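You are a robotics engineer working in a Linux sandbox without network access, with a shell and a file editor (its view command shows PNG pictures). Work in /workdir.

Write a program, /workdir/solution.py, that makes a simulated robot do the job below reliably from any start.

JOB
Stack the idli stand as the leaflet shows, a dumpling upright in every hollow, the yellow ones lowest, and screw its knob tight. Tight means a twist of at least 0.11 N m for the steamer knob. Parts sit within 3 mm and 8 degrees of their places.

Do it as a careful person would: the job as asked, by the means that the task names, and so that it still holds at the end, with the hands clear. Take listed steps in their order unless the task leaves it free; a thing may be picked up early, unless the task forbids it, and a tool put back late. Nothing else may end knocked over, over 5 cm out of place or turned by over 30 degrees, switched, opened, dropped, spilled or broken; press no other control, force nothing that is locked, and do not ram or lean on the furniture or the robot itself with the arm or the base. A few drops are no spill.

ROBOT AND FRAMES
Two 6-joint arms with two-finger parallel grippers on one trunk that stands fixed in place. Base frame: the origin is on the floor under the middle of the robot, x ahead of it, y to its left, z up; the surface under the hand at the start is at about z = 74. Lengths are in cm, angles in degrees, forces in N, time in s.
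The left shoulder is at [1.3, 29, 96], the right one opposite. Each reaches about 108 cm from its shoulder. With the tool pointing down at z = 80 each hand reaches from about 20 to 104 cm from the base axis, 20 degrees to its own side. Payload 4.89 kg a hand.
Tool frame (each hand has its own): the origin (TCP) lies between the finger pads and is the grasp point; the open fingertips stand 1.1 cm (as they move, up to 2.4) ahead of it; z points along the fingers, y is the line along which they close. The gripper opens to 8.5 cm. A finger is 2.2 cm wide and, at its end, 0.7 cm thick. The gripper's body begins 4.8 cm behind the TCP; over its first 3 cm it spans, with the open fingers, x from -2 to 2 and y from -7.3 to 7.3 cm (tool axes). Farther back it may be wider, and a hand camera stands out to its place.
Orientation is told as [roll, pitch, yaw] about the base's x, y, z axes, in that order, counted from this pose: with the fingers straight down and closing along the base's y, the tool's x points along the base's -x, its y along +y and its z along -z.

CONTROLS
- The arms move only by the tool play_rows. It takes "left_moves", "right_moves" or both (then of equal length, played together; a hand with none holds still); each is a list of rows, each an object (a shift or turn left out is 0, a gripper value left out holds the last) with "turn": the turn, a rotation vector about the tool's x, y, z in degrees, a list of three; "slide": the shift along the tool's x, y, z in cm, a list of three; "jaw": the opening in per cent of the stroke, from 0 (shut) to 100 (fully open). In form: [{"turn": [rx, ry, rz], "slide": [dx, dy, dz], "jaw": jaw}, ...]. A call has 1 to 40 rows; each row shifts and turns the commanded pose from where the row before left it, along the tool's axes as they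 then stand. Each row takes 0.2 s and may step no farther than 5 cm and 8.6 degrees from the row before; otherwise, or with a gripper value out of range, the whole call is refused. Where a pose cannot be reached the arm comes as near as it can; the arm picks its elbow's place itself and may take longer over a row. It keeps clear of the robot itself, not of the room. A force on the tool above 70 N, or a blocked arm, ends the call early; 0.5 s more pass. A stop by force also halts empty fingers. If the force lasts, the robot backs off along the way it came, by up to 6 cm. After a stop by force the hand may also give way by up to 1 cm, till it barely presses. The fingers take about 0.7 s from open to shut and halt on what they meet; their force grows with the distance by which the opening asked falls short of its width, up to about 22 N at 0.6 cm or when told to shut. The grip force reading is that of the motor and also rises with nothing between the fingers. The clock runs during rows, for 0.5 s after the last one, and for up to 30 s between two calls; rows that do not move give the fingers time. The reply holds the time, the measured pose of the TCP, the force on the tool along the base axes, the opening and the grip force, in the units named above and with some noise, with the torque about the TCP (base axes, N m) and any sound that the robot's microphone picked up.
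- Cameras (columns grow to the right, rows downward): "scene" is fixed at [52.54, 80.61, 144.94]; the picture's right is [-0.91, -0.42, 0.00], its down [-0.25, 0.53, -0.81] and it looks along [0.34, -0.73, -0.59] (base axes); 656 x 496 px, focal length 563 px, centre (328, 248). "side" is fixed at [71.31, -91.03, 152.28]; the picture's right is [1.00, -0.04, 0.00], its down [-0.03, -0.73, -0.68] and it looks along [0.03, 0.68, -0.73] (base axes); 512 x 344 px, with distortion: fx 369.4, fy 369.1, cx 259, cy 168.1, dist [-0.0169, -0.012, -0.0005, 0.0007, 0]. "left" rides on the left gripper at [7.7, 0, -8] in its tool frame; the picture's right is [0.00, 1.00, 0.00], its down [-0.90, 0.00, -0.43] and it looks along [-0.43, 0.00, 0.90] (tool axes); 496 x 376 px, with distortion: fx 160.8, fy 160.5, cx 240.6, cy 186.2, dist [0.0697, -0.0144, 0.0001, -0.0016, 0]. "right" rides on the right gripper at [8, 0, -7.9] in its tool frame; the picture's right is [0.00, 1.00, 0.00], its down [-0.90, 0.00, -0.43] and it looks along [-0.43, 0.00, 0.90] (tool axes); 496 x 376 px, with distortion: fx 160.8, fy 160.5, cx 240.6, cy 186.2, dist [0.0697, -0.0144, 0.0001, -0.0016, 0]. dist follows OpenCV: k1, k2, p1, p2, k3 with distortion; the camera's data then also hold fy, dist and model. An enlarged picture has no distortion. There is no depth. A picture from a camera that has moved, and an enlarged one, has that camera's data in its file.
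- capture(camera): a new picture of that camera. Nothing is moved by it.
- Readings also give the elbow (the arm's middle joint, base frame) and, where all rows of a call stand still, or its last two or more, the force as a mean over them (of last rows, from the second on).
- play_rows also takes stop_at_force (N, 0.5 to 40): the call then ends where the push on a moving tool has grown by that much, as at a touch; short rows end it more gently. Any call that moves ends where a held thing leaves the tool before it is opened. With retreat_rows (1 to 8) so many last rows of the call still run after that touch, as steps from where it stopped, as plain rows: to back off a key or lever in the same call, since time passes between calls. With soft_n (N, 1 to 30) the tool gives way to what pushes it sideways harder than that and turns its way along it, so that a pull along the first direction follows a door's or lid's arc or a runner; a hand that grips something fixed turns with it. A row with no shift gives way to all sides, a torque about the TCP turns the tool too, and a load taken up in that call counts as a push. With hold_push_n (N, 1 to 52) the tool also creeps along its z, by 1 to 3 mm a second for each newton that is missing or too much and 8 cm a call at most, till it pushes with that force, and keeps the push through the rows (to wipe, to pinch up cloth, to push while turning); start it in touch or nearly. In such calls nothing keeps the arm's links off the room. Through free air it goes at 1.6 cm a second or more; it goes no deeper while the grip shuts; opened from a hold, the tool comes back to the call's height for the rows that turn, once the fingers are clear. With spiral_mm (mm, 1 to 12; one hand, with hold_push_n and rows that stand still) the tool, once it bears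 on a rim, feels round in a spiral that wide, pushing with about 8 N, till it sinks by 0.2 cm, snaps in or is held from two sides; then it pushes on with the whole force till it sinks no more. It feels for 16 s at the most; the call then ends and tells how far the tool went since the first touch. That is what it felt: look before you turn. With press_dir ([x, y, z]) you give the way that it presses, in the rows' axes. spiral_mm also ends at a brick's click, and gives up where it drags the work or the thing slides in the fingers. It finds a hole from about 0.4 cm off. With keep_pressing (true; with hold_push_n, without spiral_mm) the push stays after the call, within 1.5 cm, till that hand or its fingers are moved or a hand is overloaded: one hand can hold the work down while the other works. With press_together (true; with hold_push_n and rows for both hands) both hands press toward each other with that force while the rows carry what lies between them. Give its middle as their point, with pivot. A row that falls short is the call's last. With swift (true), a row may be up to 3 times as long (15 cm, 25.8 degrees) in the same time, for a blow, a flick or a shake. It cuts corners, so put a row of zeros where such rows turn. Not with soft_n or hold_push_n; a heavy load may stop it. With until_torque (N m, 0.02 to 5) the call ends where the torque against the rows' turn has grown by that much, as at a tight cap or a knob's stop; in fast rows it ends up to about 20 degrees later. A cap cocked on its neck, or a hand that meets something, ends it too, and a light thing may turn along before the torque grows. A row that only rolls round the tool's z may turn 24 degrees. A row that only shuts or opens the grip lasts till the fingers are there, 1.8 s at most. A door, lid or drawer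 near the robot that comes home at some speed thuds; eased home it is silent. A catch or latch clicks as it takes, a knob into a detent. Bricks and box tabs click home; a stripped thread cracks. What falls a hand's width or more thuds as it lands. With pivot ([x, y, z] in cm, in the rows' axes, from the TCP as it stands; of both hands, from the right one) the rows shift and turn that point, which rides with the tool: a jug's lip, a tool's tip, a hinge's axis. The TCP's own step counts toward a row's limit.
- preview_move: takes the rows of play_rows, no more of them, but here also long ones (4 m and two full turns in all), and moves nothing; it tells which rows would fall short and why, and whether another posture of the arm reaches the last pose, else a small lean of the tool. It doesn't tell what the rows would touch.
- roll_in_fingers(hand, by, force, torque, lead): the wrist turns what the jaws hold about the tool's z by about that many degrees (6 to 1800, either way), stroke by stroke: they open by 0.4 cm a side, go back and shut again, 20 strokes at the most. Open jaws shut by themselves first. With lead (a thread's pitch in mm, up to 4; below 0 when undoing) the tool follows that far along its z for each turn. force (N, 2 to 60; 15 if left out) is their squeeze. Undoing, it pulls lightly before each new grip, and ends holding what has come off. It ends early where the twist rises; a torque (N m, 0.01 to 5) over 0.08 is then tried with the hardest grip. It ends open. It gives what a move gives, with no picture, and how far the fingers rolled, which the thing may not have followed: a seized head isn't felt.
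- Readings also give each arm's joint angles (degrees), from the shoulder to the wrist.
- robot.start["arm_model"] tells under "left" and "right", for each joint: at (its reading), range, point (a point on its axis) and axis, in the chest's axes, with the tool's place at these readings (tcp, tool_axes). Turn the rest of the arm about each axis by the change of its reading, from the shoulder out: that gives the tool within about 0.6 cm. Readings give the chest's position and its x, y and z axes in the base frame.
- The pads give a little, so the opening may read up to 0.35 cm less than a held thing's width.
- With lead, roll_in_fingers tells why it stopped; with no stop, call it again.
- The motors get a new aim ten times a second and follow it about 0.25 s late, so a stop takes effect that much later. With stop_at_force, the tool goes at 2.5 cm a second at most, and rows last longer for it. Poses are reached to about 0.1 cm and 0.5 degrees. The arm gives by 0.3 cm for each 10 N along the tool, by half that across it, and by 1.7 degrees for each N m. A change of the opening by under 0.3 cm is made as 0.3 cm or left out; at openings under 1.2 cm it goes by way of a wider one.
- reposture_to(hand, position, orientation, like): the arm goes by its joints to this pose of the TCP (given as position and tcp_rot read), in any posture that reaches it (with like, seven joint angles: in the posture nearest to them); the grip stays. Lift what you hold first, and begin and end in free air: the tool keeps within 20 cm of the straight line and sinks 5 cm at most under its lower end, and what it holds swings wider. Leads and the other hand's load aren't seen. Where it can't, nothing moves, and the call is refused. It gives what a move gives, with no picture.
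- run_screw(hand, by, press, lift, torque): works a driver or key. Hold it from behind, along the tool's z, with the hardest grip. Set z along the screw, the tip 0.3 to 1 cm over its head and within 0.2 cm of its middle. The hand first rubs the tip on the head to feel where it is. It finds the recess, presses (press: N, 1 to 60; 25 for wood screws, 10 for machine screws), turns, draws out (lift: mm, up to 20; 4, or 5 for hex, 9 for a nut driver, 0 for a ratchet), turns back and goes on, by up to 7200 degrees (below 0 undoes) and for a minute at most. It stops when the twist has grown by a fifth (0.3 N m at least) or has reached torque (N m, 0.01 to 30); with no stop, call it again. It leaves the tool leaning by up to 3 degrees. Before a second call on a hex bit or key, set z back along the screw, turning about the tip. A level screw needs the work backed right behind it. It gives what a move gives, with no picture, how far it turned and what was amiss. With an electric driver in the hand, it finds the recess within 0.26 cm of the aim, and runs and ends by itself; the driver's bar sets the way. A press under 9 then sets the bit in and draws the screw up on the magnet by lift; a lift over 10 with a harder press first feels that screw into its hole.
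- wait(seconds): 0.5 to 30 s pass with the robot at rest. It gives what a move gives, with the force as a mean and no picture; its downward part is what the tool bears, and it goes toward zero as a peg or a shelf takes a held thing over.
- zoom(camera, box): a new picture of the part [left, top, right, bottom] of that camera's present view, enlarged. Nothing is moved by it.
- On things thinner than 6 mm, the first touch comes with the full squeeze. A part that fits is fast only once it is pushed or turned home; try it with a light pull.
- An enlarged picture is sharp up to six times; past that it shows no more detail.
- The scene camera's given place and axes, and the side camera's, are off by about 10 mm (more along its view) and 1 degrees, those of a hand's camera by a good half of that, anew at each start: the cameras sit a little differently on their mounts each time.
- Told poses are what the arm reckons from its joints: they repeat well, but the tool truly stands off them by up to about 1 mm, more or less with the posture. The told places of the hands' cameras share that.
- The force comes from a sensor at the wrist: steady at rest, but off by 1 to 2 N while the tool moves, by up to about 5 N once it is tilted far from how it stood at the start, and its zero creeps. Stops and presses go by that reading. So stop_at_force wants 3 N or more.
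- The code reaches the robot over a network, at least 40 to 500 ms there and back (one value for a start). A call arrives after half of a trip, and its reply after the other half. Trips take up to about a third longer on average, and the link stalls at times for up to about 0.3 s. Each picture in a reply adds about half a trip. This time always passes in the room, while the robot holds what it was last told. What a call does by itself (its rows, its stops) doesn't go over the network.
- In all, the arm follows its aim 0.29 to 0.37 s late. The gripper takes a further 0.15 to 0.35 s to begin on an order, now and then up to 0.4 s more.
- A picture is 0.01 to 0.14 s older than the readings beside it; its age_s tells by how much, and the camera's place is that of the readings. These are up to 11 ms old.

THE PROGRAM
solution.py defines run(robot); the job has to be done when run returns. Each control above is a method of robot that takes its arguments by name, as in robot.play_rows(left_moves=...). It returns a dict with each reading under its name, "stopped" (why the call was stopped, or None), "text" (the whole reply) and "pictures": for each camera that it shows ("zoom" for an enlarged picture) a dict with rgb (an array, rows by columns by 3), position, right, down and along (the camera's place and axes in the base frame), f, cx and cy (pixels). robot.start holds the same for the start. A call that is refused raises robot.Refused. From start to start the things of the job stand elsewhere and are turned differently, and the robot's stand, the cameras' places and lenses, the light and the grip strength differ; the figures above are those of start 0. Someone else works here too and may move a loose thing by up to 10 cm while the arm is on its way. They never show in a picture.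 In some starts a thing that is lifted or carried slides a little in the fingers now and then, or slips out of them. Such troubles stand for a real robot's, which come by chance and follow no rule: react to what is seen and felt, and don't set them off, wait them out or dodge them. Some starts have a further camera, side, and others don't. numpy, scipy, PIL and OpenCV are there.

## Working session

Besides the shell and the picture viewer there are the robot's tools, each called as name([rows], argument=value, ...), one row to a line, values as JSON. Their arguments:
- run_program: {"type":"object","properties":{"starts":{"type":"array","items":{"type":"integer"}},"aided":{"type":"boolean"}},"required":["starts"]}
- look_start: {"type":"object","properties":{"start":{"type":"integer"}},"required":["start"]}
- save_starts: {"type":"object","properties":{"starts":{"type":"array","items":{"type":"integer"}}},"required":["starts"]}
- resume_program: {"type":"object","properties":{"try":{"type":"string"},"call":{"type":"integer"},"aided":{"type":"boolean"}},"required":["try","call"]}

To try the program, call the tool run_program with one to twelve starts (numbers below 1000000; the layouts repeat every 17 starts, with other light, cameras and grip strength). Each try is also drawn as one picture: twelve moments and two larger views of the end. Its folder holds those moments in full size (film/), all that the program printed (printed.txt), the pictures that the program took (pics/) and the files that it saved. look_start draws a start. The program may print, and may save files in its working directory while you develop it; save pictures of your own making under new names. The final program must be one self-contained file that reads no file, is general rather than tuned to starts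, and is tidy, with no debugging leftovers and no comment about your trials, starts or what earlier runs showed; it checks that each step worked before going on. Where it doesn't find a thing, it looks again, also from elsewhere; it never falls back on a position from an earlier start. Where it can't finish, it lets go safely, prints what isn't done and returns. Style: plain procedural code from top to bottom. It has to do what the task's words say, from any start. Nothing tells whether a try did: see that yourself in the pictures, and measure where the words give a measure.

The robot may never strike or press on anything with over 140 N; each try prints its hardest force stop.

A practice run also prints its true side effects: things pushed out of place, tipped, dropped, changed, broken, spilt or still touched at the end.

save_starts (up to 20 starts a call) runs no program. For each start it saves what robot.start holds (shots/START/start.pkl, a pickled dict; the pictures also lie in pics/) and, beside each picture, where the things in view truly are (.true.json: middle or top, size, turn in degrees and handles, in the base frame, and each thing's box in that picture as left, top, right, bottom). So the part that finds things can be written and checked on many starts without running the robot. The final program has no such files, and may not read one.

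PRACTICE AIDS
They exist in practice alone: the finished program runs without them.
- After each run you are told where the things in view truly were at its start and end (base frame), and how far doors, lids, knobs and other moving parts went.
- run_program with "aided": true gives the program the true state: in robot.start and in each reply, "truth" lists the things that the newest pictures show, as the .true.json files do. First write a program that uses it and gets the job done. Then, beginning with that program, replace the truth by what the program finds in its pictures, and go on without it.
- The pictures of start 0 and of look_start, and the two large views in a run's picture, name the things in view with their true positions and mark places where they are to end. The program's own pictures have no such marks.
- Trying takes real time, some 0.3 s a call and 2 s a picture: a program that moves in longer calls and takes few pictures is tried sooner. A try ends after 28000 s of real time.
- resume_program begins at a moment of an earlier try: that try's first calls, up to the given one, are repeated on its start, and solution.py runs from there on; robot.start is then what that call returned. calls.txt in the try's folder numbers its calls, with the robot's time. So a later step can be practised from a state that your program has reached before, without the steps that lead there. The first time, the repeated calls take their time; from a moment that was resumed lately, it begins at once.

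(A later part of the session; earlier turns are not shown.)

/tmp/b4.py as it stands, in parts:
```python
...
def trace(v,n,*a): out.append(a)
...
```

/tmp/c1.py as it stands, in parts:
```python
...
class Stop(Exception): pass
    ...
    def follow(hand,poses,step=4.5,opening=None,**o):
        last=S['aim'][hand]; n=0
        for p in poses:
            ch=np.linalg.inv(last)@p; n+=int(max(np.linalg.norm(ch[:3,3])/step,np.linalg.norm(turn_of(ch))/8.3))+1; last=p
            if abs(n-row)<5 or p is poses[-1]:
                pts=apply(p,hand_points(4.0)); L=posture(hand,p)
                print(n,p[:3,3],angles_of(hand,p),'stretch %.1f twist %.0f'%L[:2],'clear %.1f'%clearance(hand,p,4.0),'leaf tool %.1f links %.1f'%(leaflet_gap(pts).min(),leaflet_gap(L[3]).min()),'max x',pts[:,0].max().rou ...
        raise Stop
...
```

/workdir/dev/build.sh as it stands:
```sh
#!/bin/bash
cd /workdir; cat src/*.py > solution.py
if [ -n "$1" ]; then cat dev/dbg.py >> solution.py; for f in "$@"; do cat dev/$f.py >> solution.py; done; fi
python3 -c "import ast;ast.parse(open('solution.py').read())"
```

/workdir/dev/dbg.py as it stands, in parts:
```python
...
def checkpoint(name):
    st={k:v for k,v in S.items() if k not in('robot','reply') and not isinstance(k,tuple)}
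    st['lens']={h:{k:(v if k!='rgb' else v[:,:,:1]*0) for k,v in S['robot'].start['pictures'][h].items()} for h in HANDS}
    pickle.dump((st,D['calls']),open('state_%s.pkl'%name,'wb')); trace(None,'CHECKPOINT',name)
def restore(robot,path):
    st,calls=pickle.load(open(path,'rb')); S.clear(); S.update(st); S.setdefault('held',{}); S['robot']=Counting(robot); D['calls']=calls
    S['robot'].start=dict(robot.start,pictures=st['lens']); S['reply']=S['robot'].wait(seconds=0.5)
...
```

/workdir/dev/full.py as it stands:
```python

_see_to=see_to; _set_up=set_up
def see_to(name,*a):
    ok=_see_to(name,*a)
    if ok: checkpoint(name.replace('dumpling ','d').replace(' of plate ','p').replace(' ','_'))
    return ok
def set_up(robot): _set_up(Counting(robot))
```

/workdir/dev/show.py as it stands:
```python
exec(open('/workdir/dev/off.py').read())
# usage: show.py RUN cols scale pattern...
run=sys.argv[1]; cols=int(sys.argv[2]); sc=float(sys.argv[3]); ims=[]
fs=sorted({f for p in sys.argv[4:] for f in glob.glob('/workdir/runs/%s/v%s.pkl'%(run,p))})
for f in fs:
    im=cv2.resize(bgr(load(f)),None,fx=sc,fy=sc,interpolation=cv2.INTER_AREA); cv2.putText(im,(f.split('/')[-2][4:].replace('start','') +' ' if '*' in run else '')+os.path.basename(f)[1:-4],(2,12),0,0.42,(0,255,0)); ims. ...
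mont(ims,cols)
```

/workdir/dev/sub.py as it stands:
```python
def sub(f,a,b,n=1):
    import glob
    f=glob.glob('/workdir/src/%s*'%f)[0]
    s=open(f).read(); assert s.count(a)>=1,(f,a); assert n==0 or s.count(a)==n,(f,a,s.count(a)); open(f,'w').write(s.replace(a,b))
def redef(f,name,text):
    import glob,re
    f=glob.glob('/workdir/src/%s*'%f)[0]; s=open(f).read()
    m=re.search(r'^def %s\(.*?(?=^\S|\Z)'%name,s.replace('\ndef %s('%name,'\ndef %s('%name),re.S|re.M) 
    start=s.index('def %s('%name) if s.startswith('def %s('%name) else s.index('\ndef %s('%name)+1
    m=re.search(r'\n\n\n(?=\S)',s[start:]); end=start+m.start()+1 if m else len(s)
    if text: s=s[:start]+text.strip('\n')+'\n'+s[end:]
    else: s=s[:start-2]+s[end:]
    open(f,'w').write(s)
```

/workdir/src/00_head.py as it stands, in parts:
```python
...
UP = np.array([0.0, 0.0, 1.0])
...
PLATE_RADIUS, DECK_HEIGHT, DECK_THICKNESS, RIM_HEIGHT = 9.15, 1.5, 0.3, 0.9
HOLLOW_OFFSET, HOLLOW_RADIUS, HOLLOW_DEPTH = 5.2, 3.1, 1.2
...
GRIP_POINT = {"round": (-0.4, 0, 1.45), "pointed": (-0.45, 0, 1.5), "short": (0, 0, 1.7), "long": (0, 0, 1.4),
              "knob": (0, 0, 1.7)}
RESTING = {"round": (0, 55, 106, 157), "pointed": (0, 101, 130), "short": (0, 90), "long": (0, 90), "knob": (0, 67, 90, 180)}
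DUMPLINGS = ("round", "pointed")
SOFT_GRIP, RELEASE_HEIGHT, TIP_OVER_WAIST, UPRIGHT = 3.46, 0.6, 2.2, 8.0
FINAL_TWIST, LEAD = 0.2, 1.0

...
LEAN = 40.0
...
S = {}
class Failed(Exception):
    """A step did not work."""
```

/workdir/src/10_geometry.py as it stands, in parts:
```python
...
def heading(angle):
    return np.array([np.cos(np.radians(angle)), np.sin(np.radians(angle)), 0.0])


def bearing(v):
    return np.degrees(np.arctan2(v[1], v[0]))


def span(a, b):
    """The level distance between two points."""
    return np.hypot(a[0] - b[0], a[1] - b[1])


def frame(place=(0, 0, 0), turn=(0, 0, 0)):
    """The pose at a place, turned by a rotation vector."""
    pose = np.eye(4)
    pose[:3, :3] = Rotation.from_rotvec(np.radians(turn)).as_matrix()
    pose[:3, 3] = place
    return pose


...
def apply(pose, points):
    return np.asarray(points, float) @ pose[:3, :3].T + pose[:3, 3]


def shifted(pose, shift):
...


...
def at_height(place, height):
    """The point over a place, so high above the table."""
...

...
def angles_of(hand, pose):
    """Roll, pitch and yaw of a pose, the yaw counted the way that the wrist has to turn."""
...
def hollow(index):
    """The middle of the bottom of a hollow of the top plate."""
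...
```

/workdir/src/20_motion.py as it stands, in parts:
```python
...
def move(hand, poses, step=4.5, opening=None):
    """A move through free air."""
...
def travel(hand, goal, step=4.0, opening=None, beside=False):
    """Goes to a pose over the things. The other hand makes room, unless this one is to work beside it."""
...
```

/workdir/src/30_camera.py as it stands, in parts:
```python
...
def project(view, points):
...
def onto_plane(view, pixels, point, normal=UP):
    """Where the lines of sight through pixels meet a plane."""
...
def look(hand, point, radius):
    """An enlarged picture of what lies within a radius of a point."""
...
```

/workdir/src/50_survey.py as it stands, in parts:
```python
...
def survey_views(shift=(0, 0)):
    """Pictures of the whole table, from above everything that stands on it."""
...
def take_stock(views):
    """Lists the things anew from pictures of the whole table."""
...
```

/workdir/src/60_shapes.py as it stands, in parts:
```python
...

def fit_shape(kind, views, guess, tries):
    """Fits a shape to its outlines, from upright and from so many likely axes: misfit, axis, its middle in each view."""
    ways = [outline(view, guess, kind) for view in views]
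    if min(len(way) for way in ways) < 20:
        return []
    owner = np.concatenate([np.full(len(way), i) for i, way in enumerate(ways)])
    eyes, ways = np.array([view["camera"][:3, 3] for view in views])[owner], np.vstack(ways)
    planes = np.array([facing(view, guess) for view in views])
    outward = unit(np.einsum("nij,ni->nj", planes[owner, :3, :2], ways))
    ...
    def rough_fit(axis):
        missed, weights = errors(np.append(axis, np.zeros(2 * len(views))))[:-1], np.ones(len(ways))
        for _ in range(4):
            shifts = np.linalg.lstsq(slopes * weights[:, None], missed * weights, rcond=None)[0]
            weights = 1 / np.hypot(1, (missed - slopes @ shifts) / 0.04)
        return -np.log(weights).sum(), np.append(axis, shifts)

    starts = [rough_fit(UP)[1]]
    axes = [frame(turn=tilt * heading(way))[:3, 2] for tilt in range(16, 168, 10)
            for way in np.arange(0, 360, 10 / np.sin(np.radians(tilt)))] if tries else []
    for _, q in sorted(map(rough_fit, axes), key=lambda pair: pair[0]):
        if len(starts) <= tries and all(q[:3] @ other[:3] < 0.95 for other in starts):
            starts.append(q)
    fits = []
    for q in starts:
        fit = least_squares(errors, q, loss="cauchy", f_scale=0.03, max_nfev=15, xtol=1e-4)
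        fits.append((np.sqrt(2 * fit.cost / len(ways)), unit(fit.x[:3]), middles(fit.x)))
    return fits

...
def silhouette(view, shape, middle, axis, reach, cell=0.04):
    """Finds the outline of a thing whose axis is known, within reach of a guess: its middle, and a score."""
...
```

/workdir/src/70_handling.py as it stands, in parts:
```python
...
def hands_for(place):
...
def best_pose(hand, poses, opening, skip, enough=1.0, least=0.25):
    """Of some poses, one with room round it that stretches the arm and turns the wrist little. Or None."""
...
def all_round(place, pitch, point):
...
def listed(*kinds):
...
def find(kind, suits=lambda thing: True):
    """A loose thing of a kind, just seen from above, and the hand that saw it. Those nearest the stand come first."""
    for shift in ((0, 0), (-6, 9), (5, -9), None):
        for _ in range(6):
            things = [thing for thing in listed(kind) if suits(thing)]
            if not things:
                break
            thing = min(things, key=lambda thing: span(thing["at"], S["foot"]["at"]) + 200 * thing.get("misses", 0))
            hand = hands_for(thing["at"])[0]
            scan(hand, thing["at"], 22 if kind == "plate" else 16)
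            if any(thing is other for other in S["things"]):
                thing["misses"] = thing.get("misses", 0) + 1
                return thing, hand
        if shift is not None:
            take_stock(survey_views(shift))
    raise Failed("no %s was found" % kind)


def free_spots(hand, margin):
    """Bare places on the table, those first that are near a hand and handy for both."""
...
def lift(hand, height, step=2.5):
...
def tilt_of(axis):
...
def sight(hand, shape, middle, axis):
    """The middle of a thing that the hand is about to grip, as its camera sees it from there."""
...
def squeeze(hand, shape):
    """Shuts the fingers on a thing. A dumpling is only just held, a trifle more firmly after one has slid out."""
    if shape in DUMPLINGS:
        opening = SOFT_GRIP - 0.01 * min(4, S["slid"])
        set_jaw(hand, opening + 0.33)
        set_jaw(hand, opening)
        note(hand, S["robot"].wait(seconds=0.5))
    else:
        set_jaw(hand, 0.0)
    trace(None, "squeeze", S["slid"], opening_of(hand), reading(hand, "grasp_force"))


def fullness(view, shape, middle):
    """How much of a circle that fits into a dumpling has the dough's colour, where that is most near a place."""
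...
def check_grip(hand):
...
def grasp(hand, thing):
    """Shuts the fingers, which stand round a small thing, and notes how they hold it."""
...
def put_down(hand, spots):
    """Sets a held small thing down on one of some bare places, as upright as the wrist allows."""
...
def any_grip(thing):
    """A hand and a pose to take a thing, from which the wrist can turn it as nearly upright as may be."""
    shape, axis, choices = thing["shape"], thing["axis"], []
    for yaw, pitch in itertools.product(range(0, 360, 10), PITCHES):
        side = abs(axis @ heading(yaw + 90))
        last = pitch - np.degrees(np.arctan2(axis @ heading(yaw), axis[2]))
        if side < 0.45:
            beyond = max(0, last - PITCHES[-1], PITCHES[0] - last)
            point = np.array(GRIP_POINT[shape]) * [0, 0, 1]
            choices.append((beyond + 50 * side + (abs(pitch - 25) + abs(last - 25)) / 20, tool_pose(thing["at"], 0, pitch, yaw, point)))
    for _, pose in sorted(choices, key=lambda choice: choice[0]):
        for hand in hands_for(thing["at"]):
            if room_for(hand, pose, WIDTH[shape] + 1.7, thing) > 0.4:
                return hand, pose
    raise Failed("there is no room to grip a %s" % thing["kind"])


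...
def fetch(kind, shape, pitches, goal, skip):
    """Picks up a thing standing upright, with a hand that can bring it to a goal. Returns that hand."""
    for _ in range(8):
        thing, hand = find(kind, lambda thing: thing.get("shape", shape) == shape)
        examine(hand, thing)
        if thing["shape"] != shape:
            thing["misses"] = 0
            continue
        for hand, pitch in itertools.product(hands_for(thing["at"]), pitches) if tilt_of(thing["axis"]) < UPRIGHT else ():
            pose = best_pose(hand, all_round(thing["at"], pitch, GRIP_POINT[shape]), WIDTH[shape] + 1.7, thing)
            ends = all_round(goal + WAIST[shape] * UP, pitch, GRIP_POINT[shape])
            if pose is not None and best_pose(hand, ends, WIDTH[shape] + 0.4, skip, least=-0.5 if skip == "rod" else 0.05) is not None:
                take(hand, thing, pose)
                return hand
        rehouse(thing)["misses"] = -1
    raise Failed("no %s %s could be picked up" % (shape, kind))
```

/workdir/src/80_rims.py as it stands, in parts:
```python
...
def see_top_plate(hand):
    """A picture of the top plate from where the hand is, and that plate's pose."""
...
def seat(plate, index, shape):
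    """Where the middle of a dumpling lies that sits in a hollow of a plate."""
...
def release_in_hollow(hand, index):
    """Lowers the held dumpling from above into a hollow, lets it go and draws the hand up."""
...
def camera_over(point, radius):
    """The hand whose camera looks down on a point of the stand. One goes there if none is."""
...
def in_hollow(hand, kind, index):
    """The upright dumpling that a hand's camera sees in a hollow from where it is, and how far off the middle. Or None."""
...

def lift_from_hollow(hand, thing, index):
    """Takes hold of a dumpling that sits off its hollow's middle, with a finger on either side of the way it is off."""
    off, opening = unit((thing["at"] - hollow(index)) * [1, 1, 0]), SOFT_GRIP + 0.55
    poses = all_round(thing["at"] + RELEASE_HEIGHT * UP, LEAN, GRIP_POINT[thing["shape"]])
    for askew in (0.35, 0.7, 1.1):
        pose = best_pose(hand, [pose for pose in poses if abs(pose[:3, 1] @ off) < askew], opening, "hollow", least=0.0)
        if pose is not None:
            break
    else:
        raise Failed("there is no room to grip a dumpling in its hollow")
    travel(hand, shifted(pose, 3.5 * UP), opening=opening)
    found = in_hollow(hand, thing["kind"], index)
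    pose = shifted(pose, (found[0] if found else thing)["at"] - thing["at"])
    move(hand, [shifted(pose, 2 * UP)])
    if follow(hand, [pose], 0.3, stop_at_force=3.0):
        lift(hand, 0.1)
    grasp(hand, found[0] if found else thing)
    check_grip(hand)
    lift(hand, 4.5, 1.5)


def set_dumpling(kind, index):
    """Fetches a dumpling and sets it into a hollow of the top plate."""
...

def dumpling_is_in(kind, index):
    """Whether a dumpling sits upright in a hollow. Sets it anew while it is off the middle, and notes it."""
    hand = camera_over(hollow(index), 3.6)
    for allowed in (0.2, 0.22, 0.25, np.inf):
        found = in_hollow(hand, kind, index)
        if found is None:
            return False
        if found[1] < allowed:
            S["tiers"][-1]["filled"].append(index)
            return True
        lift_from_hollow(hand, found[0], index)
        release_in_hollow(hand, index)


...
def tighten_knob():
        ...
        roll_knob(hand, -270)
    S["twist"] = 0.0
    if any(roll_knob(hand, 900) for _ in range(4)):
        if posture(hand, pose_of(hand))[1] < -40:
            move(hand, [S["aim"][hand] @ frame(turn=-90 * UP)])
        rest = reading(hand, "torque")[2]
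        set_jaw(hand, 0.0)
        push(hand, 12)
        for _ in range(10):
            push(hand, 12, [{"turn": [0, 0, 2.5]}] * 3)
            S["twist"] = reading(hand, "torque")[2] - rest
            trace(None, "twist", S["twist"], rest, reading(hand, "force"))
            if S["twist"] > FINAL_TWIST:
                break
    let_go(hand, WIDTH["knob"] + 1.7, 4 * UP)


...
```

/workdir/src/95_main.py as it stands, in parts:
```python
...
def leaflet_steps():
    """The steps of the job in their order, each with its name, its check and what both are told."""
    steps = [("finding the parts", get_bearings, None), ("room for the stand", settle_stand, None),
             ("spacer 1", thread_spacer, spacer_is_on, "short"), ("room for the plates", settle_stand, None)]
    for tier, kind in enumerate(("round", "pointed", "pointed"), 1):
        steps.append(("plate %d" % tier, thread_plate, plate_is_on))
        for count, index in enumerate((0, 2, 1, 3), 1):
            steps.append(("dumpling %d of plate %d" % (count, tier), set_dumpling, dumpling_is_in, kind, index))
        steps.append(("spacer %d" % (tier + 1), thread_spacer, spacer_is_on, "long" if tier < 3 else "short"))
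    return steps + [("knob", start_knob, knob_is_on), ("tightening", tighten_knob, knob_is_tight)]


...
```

```bash
cd /workdir; cp -r src /tmp/src_bak_039; cat > /tmp/p1.py <<'E'
exec(open('/workdir/dev/sub.py').read())
redef('80','lift_from_hollow','''
def lift_off_plate(thing, way):
    """Takes a dumpling from the top plate, with a finger on either side of a way if there is room. Returns the hand."""
    opening = SOFT_GRIP + 0.55
    for askew, pitch, hand in itertools.product((0.35, 0.7, 1.1), (LEAN, 50), hands_for(thing["at"])):
        poses = all_round(thing["at"] + RELEASE_HEIGHT * UP, pitch, GRIP_POINT[thing["shape"]])
        pose = best_pose(hand, [pose for pose in poses if abs(pose[:3, 1] @ heading(way)) < askew], opening, "hollow", least=0.0)
        if pose is not None:
            break
    else:
        raise Failed("there is no room to grip a dumpling on the plate")
    travel(hand, shifted(pose, 3.5 * UP), opening=opening)
    seen = sight(hand, thing["shape"], thing["at"], thing["axis"])
    pose, thing["at"] = shifted(pose, seen - thing["at"]), seen
    move(hand, [shifted(pose, 2 * UP)])
    if follow(hand, [pose], 0.3, stop_at_force=3.0):
        lift(hand, 0.1)
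    grasp(hand, thing)
    check_grip(hand)
    lift(hand, 4.5, 1.5)
    return hand


def any_lie(view, kind, middle, reach, known):
    """The best fit of a dumpling that lies anyhow near a point, away from known places: score, middle, axis."""
    for place in known:
        ring = place + 2.3 * np.array([heading(a) for a in range(0, 360, 20)])
        cv2.fillConvexPoly(view["free"], project(view, ring).astype(np.int32), 0)
    score, seen, axis = max(((*silhouette(view, kind, middle, axis, reach, 0.06)[::-1], axis) for axis in [UP] + tilted_axes(20)),
                            key=lambda fit: fit[0])
    return score, onto_plane(view, project(view, seen), middle), axis


def stray_on_plate(kind):
    """A dumpling that lies on the top plate and is not noted as set, or None."""
    tier = S["tiers"][-1]
    middle = at_height(S["foot"]["at"], tier["deck"] + 0.5)
    hand = camera_over(middle, PLATE_RADIUS)
    view, plate = see_top_plate(hand)
    known = [seat(plate, index, kind) for index in tier["filled"]]
    for _ in range(4):
        place = any_lie(view, kind, plate[:3, 3] + 0.5 * UP, PLATE_RADIUS - 1.5, known)[1]
        rise = np.clip(0.6 * (min(span(place, hollow(index)) for index in range(4)) - 0.9), 0, HOLLOW_DEPTH)
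        place = onto_plane(view, project(view, place), place + rise * UP)
        close = look(hand, place, 3.6)
        score, place, axis = any_lie(close, kind, place, 0.6, known)
        trace(close, "stray", score, apply(np.linalg.inv(plate), place), tilt_of(axis), fullness(close, kind, place))
        if score > 0.55 and fullness(close, kind, place) > 0.9:
            return {"kind": kind, "shape": kind, "axis": axis, "at": place - 0.3 * UP}
        known.append(place)
    return None


def clear_plate(kind):
    """While the table holds fewer dumplings than are left to set, takes those that lie astray off the top plate."""
    tier = S["tiers"][-1]
    wanted = 4 * LAYERS[len(S["tiers"]) - 1:].count(kind) - len(tier["filled"])
    for _ in range(wanted - len(listed(kind))):
        thing = stray_on_plate(kind)
        if thing is None:
            return
        hand = lift_off_plate(thing, bearing(thing["axis"]))
        check_grip(hand)
        S["held"][hand]["pitch"] = angles_of(hand, S["aim"][hand])[1]
        put_down(hand, free_spots(hand, 5.0) or free_spots(hand, 3.0))
''')
redef('80','dumpling_is_in','''
def centre_dumpling(kind, index):
    """Makes sure that a dumpling sits upright in a hollow, and sets it anew while it is off the middle."""
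    for allowed in (0.22, 0.24, 0.26, 0.28, np.inf):
        found = in_hollow(camera_over(hollow(index), 3.6), kind, index)
        if found is None:
            raise Failed("a dumpling does not sit upright in its hollow")
        if found[1] < allowed:
            return
        release_in_hollow(lift_off_plate(found[0], bearing(found[0]["at"] - hollow(index))), index)


def fill_plate(kind):
    """Sets a dumpling into each empty hollow of the top plate."""
    if S["attempt"]:
        clear_plate(kind)
    for index in (0, 2, 1, 3):
        if index not in S["tiers"][-1]["filled"]:
            set_dumpling(kind, index)
            centre_dumpling(kind, index)
            S["tiers"][-1]["filled"].append(index)
            S["slid"] = 0
            checkpoint("d%dp%d" % (len(S["tiers"][-1]["filled"]), len(S["tiers"])))


def plate_is_full(kind):
    """Whether a dumpling sits upright in each hollow of the top plate. Notes in which ones it does."""
    tier = S["tiers"][-1]
    hand = camera_over(at_height(S["foot"]["at"], tier["deck"]), PLATE_RADIUS)
    found = {index: in_hollow(hand, kind, index) for index in range(4)}
    tier["filled"] = [index for index in found if found[index] and found[index][1] < (0.45 if index in tier["filled"] else 0.25)]
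    return len(tier["filled"]) == 4
''')
sub('60','''    axes = [frame(turn=tilt * heading(way))[:3, 2] for tilt in range(16, 168, 10)
            for way in np.arange(0, 360, 10 / np.sin(np.radians(tilt)))] if tries else []
    for _, q in sorted(map(rough_fit, axes), key=lambda pair: pair[0]):''','''    for _, q in sorted(map(rough_fit, tilted_axes(10) if tries else []), key=lambda pair: pair[0]):''')
sub('60','''def fit_shape(''','''def tilted_axes(step):
    """Ways that an axis may point, so many degrees apart, but for those near the vertical."""
    return [frame(turn=tilt * heading(way))[:3, 2] for tilt in range(16, 168, step)
            for way in np.arange(0, 360, step / np.sin(np.radians(tilt)))]


def fit_shape(''')
sub('00','''DUMPLINGS = ("round", "pointed")
''','''DUMPLINGS = ("round", "pointed")
LAYERS = ("round", "pointed", "pointed")
''')
sub('95','''    for tier, kind in enumerate(("round", "pointed", "pointed"), 1):
        steps.append(("plate %d" % tier, thread_plate, plate_is_on))
        for count, index in enumerate((0, 2, 1, 3), 1):
            steps.append(("dumpling %d of plate %d" % (count, tier), set_dumpling, dumpling_is_in, kind, index))
        steps.append(("spacer %d" % (tier + 1), thread_spacer, spacer_is_on, "long" if tier < 3 else "short"))
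''','''    for tier, kind in enumerate(LAYERS, 1):
        steps += [("plate %d" % tier, thread_plate, plate_is_on), ("dumplings of plate %d" % tier, fill_plate, plate_is_full, kind),
                  ("spacer %d" % (tier + 1), thread_spacer, spacer_is_on, "long" if tier < len(LAYERS) else "short")]
''')
sub('95','range(10)','range(12)')
sub('70','min(4, S["slid"])','min(3, S["slid"])')
sub('70','''raise Failed("no %s %s could be picked up" % (shape, kind))''','''raise Failed("no %s could be picked up" % NAMES[shape])''')
sub('70','''raise Failed("no %s was found" % kind)''','''raise Failed("no %s was found" % NAMES.get(kind, kind))''')
sub('70','''raise Failed("there is no room to grip a %s" % thing["kind"])''','''raise Failed("there is no room to grip a %s" % NAMES[shape])''')
sub('00','''LAYERS =''','''NAMES = {"round": "yellow dumpling", "pointed": "white dumpling", "short": "short spacer", "long": "long spacer", "knob": "knob"}
LAYERS =''')
E
python3 /tmp/p1.py; sed -i 's/name.replace(.dumpling .,.d.).replace(. of plate .,.p.)/name.replace("dumplings of plate ","full")/' dev/full.py; cat dev/full.py
cat > dev/t2.py <<'E'

def run(robot):
    restore(robot,'/workdir/runs/039_start38/state_tipped.pkl')
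    global LAYERS
    LAYERS=('pointed','pointed','round')
    S['attempt']=1
    take_stock(survey_views())
    print(plate_is_full('pointed'),S['tiers'],len(listed('pointed')))
    try: clear_plate('pointed')
    except Failed as e: print('FAILED',e)
    checkpoint('cleared')
    print(see_to('dumplings',fill_plate,plate_is_full,'pointed'))
E
dev/build.sh full t2
```

```text
_see_to=see_to; _set_up=set_up
def see_to(name,*a):
    ok=_see_to(name,*a)
    if ok: checkpoint(name.replace("dumplings of plate ","full").replace(' ','_'))
    return ok
def set_up(robot): _set_up(Counting(robot))
```

resume_program(try="039_start38", call=237)

```text
start 38: the program ran to its end; ended at 1515 s after 664 calls; force stops 0; side effects: none; picture: runs/040_start38/film.png
truly, at the start (base frame, cm): steamer foot middle [75.6, -2.1, 81.9], turned 177.0 degrees; short spacer middle [79.5, -12.0, 75.0], turned 169.0 degrees; steamer plate middle [72.0, 17.0, 75.2], turned -90.0 degrees; round dumpling middle [74.3, -46.7, 76.5], turned 13.0 degrees; round dumpling middle [89.7, -4.0, 75.5], turned 48.0 degrees; round dumpling middle [88.3, -14.6, 75.5], turned -44.0 degrees; round dumpling middle [66.0, -53.8, 75.5], turned 42.0 degrees; long spacer middle [70.5, -13.4, 76.2], turned 134.0 degrees; steamer plate middle [81.2, 42.3, 75.2], turned -63.0 degrees; pointed dumpling middle [66.8, -29.9, 76.8], turned -91.0 degrees; pointed dumpling middle [100.2, -39.4, 75.8], turned -98.0 degrees; pointed dumpling middle [78.2, -20.9, 76.8], turned -45.0 degrees; pointed dumpling middle [98.6, -32.9, 75.8], turned 73.0 degrees; long spacer middle [61.9, -11.1, 76.2], turned -33.0 degrees; steamer plate middle [92.0, 24.0, 75.2], turned -50.0 degrees; pointed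 dumpling middle [68.8, -50.6, 75.6], turned -28.0 degrees
truly, at the end (base frame, cm): steamer foot middle [75.6, -2.1, 81.9], turned 177.0 degrees; steamer plate middle [75.7, -2.1, 77.2], turned -90.0 degrees; round dumpling middle [74.3, -46.7, 76.5], turned 13.0 degrees; round dumpling middle [89.7, -4.0, 75.5], turned 48.0 degrees; round dumpling middle [88.3, -14.6, 75.5], turned -44.0 degrees; round dumpling middle [66.0, -53.8, 75.5], turned 42.0 degrees; long spacer middle [70.5, -13.4, 76.2], turned 134.0 degrees; steamer plate middle [81.2, 42.3, 75.2], turned -63.0 degrees; pointed dumpling middle [65.6, 25.7, 75.3], turned -125.0 degrees; pointed dumpling middle [100.2, -39.4, 75.8], turned -98.0 degrees; pointed dumpling middle [66.0, 14.2, 75.9], turned -144.0 degrees; pointed dumpling middle [98.6, -32.9, 75.8], turned 73.0 degrees; long spacer middle [61.9, -11.1, 76.2], turned -33.0 degrees; steamer plate middle [92.0, 24.0, 75.2], turned -50.0 degrees; pointed dumpling middle [68.8, -50.6, 75.6], turned -28.0 degrees; pointed dumpling middle [79.7, -6.2, 78.2], turned 49.0 degrees
False [{'deck': 3.5, 'yaw': -0.28881535910402456, 'filled': []}] 4
FAILED the right hand does not hold its part
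dumplings: the left hand does not hold its part
dumplings: the right hand does not hold its part
dumplings: the right hand does not hold its part
dumplings: the right hand does not hold its part
dumplings: the right hand does not hold its part
dumplings: the right hand does not hold its part
dumplings: the right hand does not hold its part
dumplings: the right hand does not hold its part
dumplings: the right hand does not hold its part
dumplings: the right hand does not hold its part
dumplings: the right hand does not hold its part
dumplings: the right hand does not hold its part
False
```

```bash
cd /workdir; grep -vE "top plate|carry| star | set " runs/040_start38/log.txt | cut -c1-200 | head -70
```

```text
14 c271 t453 stray 0.74 [3.81 2.92 0.49] 56.00 1.00
15 c273 t463 sight pointed [0.06 0.02 0.  ] 0.67
16 c278 t472 squeeze 0 3.44 0.2
17 c279 t472 held dumpling [79.47  0.81 77.65] [-0.01 -0.01 -0.01] 0.43 1.00 True 3.44
18 c281 t473 held dumpling [79.47  0.83 82.12] [ 0.01 -0.    0.01] 0.64 1.00 True 3.44
20 c286 t482 put down 40.20 55.95 [66.   14.   73.94]
22 c289 t485 stray 0.77 [-3.98 -4.33  0.54] 56.00 1.00
23 c291 t494 sight pointed [-0.24  0.06  0.  ] 0.51
24 c296 t501 squeeze 0 3.44 0.1
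25 c297 t501 held dumpling [71.43 -6.39 77.66] [-0.06  0.08 -0.05] 0.37 1.00 True 3.44
26 c299 t503 held dumpling [71.36 -6.46 82.21] [ 0.4  -0.13  0.37] 0.15 1.00 False 3.44
27 c299 t503 CHECKPOINT cleared
31 c308 t523 fit pointed 0.026 58.83 [66.02 13.91 75.52] -0.18 [(0.029, 39)]
32 c310 t528 sight pointed [-0.1   0.04 -0.14] 0.71
33 c316 t537 squeeze 0 3.51 0.2
34 c318 t539 held dumpling [65.88 13.94 80.52] [-0.18  0.81 -0.14] 0.16 0.30 False 3.51
35 c318 t539 FAILED dumplings the left hand does not hold its part
37 c324 t558 REPLY play_rows stopped in row 5 (right hand): the force on the tool changed by as muc [] [(3.48, 0.4, [0.1, -0.1, -1.0]), (3.51, 0.1, [0.1, 0.4, 1.0])]
38 c327 t563 put down -14.55 15.99 [66.   14.   73.94]
40 c333 t581 put down 28.83 0.78 [70.   24.   73.94]
41 c354 t614 stock [('fo', [76, -2]), ('pl', [92, 24]), ('pl', [82, 42]), ('ro', [88, -15]), ('po', [88, -39]), ('ro', [90, -4]), ('po', [98, -33]), ('sp', [97, 6]), ('po', [100, -39]), ('kn', [93, -4
55 c365 t618 stray 0.69 [-3.47  3.54  0.47] 156.00 1.00
56 c367 t628 sight pointed [-0.03  0.    0.  ] 0.65
57 c372 t636 squeeze 1 3.44 0.3
58 c373 t636 held dumpling [72.09  1.43 77.64] [ 0.01 -0.01  0.01] 0.36 1.00 True 3.44
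59 c375 t638 held dumpling [72.14  1.44 82.09] [-0.01  0.   -0.01] 0.53 1.00 True 3.44
61 c380 t647 put down 39.60 156.02 [66.   26.   73.94]
63 c383 t651 stray 0.77 [-3.94 -4.3   0.63] 56.00 1.00
64 c385 t658 sight pointed [ 0.03 -0.01  0.  ] 0.57
65 c390 t666 squeeze 1 3.40 0.6
66 c391 t666 held dumpling [71.67 -6.54 77.64] [-0.12  0.58 -0.09] 0.35 1.00 True 3.40
67 c393 t668 held dumpling [71.56 -7.12 82.17] [-0.15  0.04 -0.14] 0.16 1.00 False 3.40
68 c393 t668 FAILED dumplings the right hand does not hold its part
70 c400 t685 put down -14.43 15.59 [76.   16.   73.94]
71 c422 t725 stock [('fo', [76, -2]), ('pl', [92, 24]), ('pl', [81, 42]), ('ro', [88, -15]), ('po', [87, -39]), ('ro', [90, -4]), ('po', [98, -33]), ('sp', [97, 6]), ('po', [100, -39]), ('kn', [93, -4
85 c433 t729 stray 0.74 [-3.95 -4.37  0.61] 56.00 1.00
86 c435 t740 sight pointed [ 0.05 -0.02  0.  ] 0.52
87 c440 t747 squeeze 2 3.44 0.1
88 c441 t747 held dumpling [71.67 -6.45 77.64] [-0.23  0.49 -0.19] 0.35 1.00 True 3.44
89 c443 t748 held dumpling [71.35 -6.96 82.08] [0.06 0.02 0.06] 0.15 1.00 False 3.44
90 c443 t748 FAILED dumplings the right hand does not hold its part
92 c450 t765 put down -14.63 16.37 [76.   16.   73.94]
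93 c472 t804 stock [('fo', [76, -2]), ('pl', [92, 24]), ('pl', [81, 42]), ('ro', [88, -15]), ('po', [88, -39]), ('ro', [90, -4]), ('po', [98, -33]), ('sp', [97, 6]), ('po', [100, -39]), ('kn', [93, -4
107 c483 t808 stray 0.74 [-3.93 -4.31  0.83] 56.00 1.00
108 c485 t819 sight pointed [ 0.01 -0.06  0.  ] 0.56
109 c490 t827 squeeze 3 3.40 0.1
110 c491 t827 held dumpling [71.66 -6.48 77.84] [-0.19  0.06 -0.17] 0.35 1.00 True 3.40
111 c493 t829 held dumpling [71.38 -6.55 82.34] [-0.1   0.17 -0.09] 0.15 1.00 False 3.40
112 c493 t829 FAILED dumplings the right hand does not hold its part
114 c500 t846 put down -14.66 15.92 [76.   16.   73.94]
115 c522 t885 stock [('fo', [76, -2]), ('pl', [92, 24]), ('pl', [81, 42]), ('ro', [88, -15]), ('po', [87, -39]), ('ro', [90, -4]), ('po', [98, -33]), ('sp', [97, 6]), ('po', [100, -39]), ('kn', [93, -
129 c533 t889 stray 0.74 [-3.95 -4.35  0.86] 56.00 1.00
130 c535 t900 sight pointed [0.09 0.02 0.  ] 0.56
131 c540 t908 squeeze 4 3.40 0.1
132 c541 t908 held dumpling [71.72 -6.4  77.86] [-0.29 -0.01 -0.26] 0.35 1.00 True 3.40
133 c543 t910 held dumpling [71.33 -6.39 82.39] [-0.09  0.35 -0.07] 0.15 1.00 False 3.40
134 c543 t910 FAILED dumplings the right hand does not hold its part
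136 c550 t927 put down -14.53 15.98 [76.   16.   73.94]
137 c572 t967 stock [('fo', [76, -2]), ('pl', [92, 24]), ('pl', [81, 42]), ('ro', [88, -15]), ('po', [87, -39]), ('ro', [90, -4]), ('po', [98, -33]), ('sp', [97, 6]), ('po', [100, -39]), ('kn', [93, -
151 c583 t971 stray 0.76 [-3.91 -4.3   0.61] 96.00 1.00
152 c586 t988 sight pointed [-0.1  -0.07  0.  ] 0.61
153 c591 t996 squeeze 5 3.44 0.0
154 c592 t996 held dumpling [71.61 -6.51 77.64] [ 0.03 -0.03  0.03] 0.38 1.00 True 3.44
155 c594 t998 held dumpling [71.64 -6.46 82.1 ] [-0.41  0.07 -0.36] 0.12 1.00 False 3.40
156 c594 t998 FAILED dumplings the right hand does not hold its part
158 c602 t1020 put down -45.00 21.52 [ 98.   -14.    73.94]
159 c624 t1059 stock [('fo', [76, -2]), ('pl', [92, 24]), ('pl', [81, 42]), ('ro', [88, -15]), ('po', [87, -39]), ('ro', [90, -4]), ('po', [98, -33]), ('sp', [97, 6]), ('po', [100, -39]), ('kn', [93, 
173 c635 t1064 stray 0.75 [-3.98 -4.32  0.82] 116.00 1.00
174 c637 t1075 sight pointed [-0.01 -0.04  0.  ] 0.63
175 c642 t1083 squeeze 6 3.48 0.1
```

```bash
cd /workdir; python3 dev/show.py 040_start38 4 0.62 '022*' '023*' '025*' '026*' '028*' '029*' '032*' '034*' '063*' '064*' '066*' '067*'
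```

```text
(no output)
```

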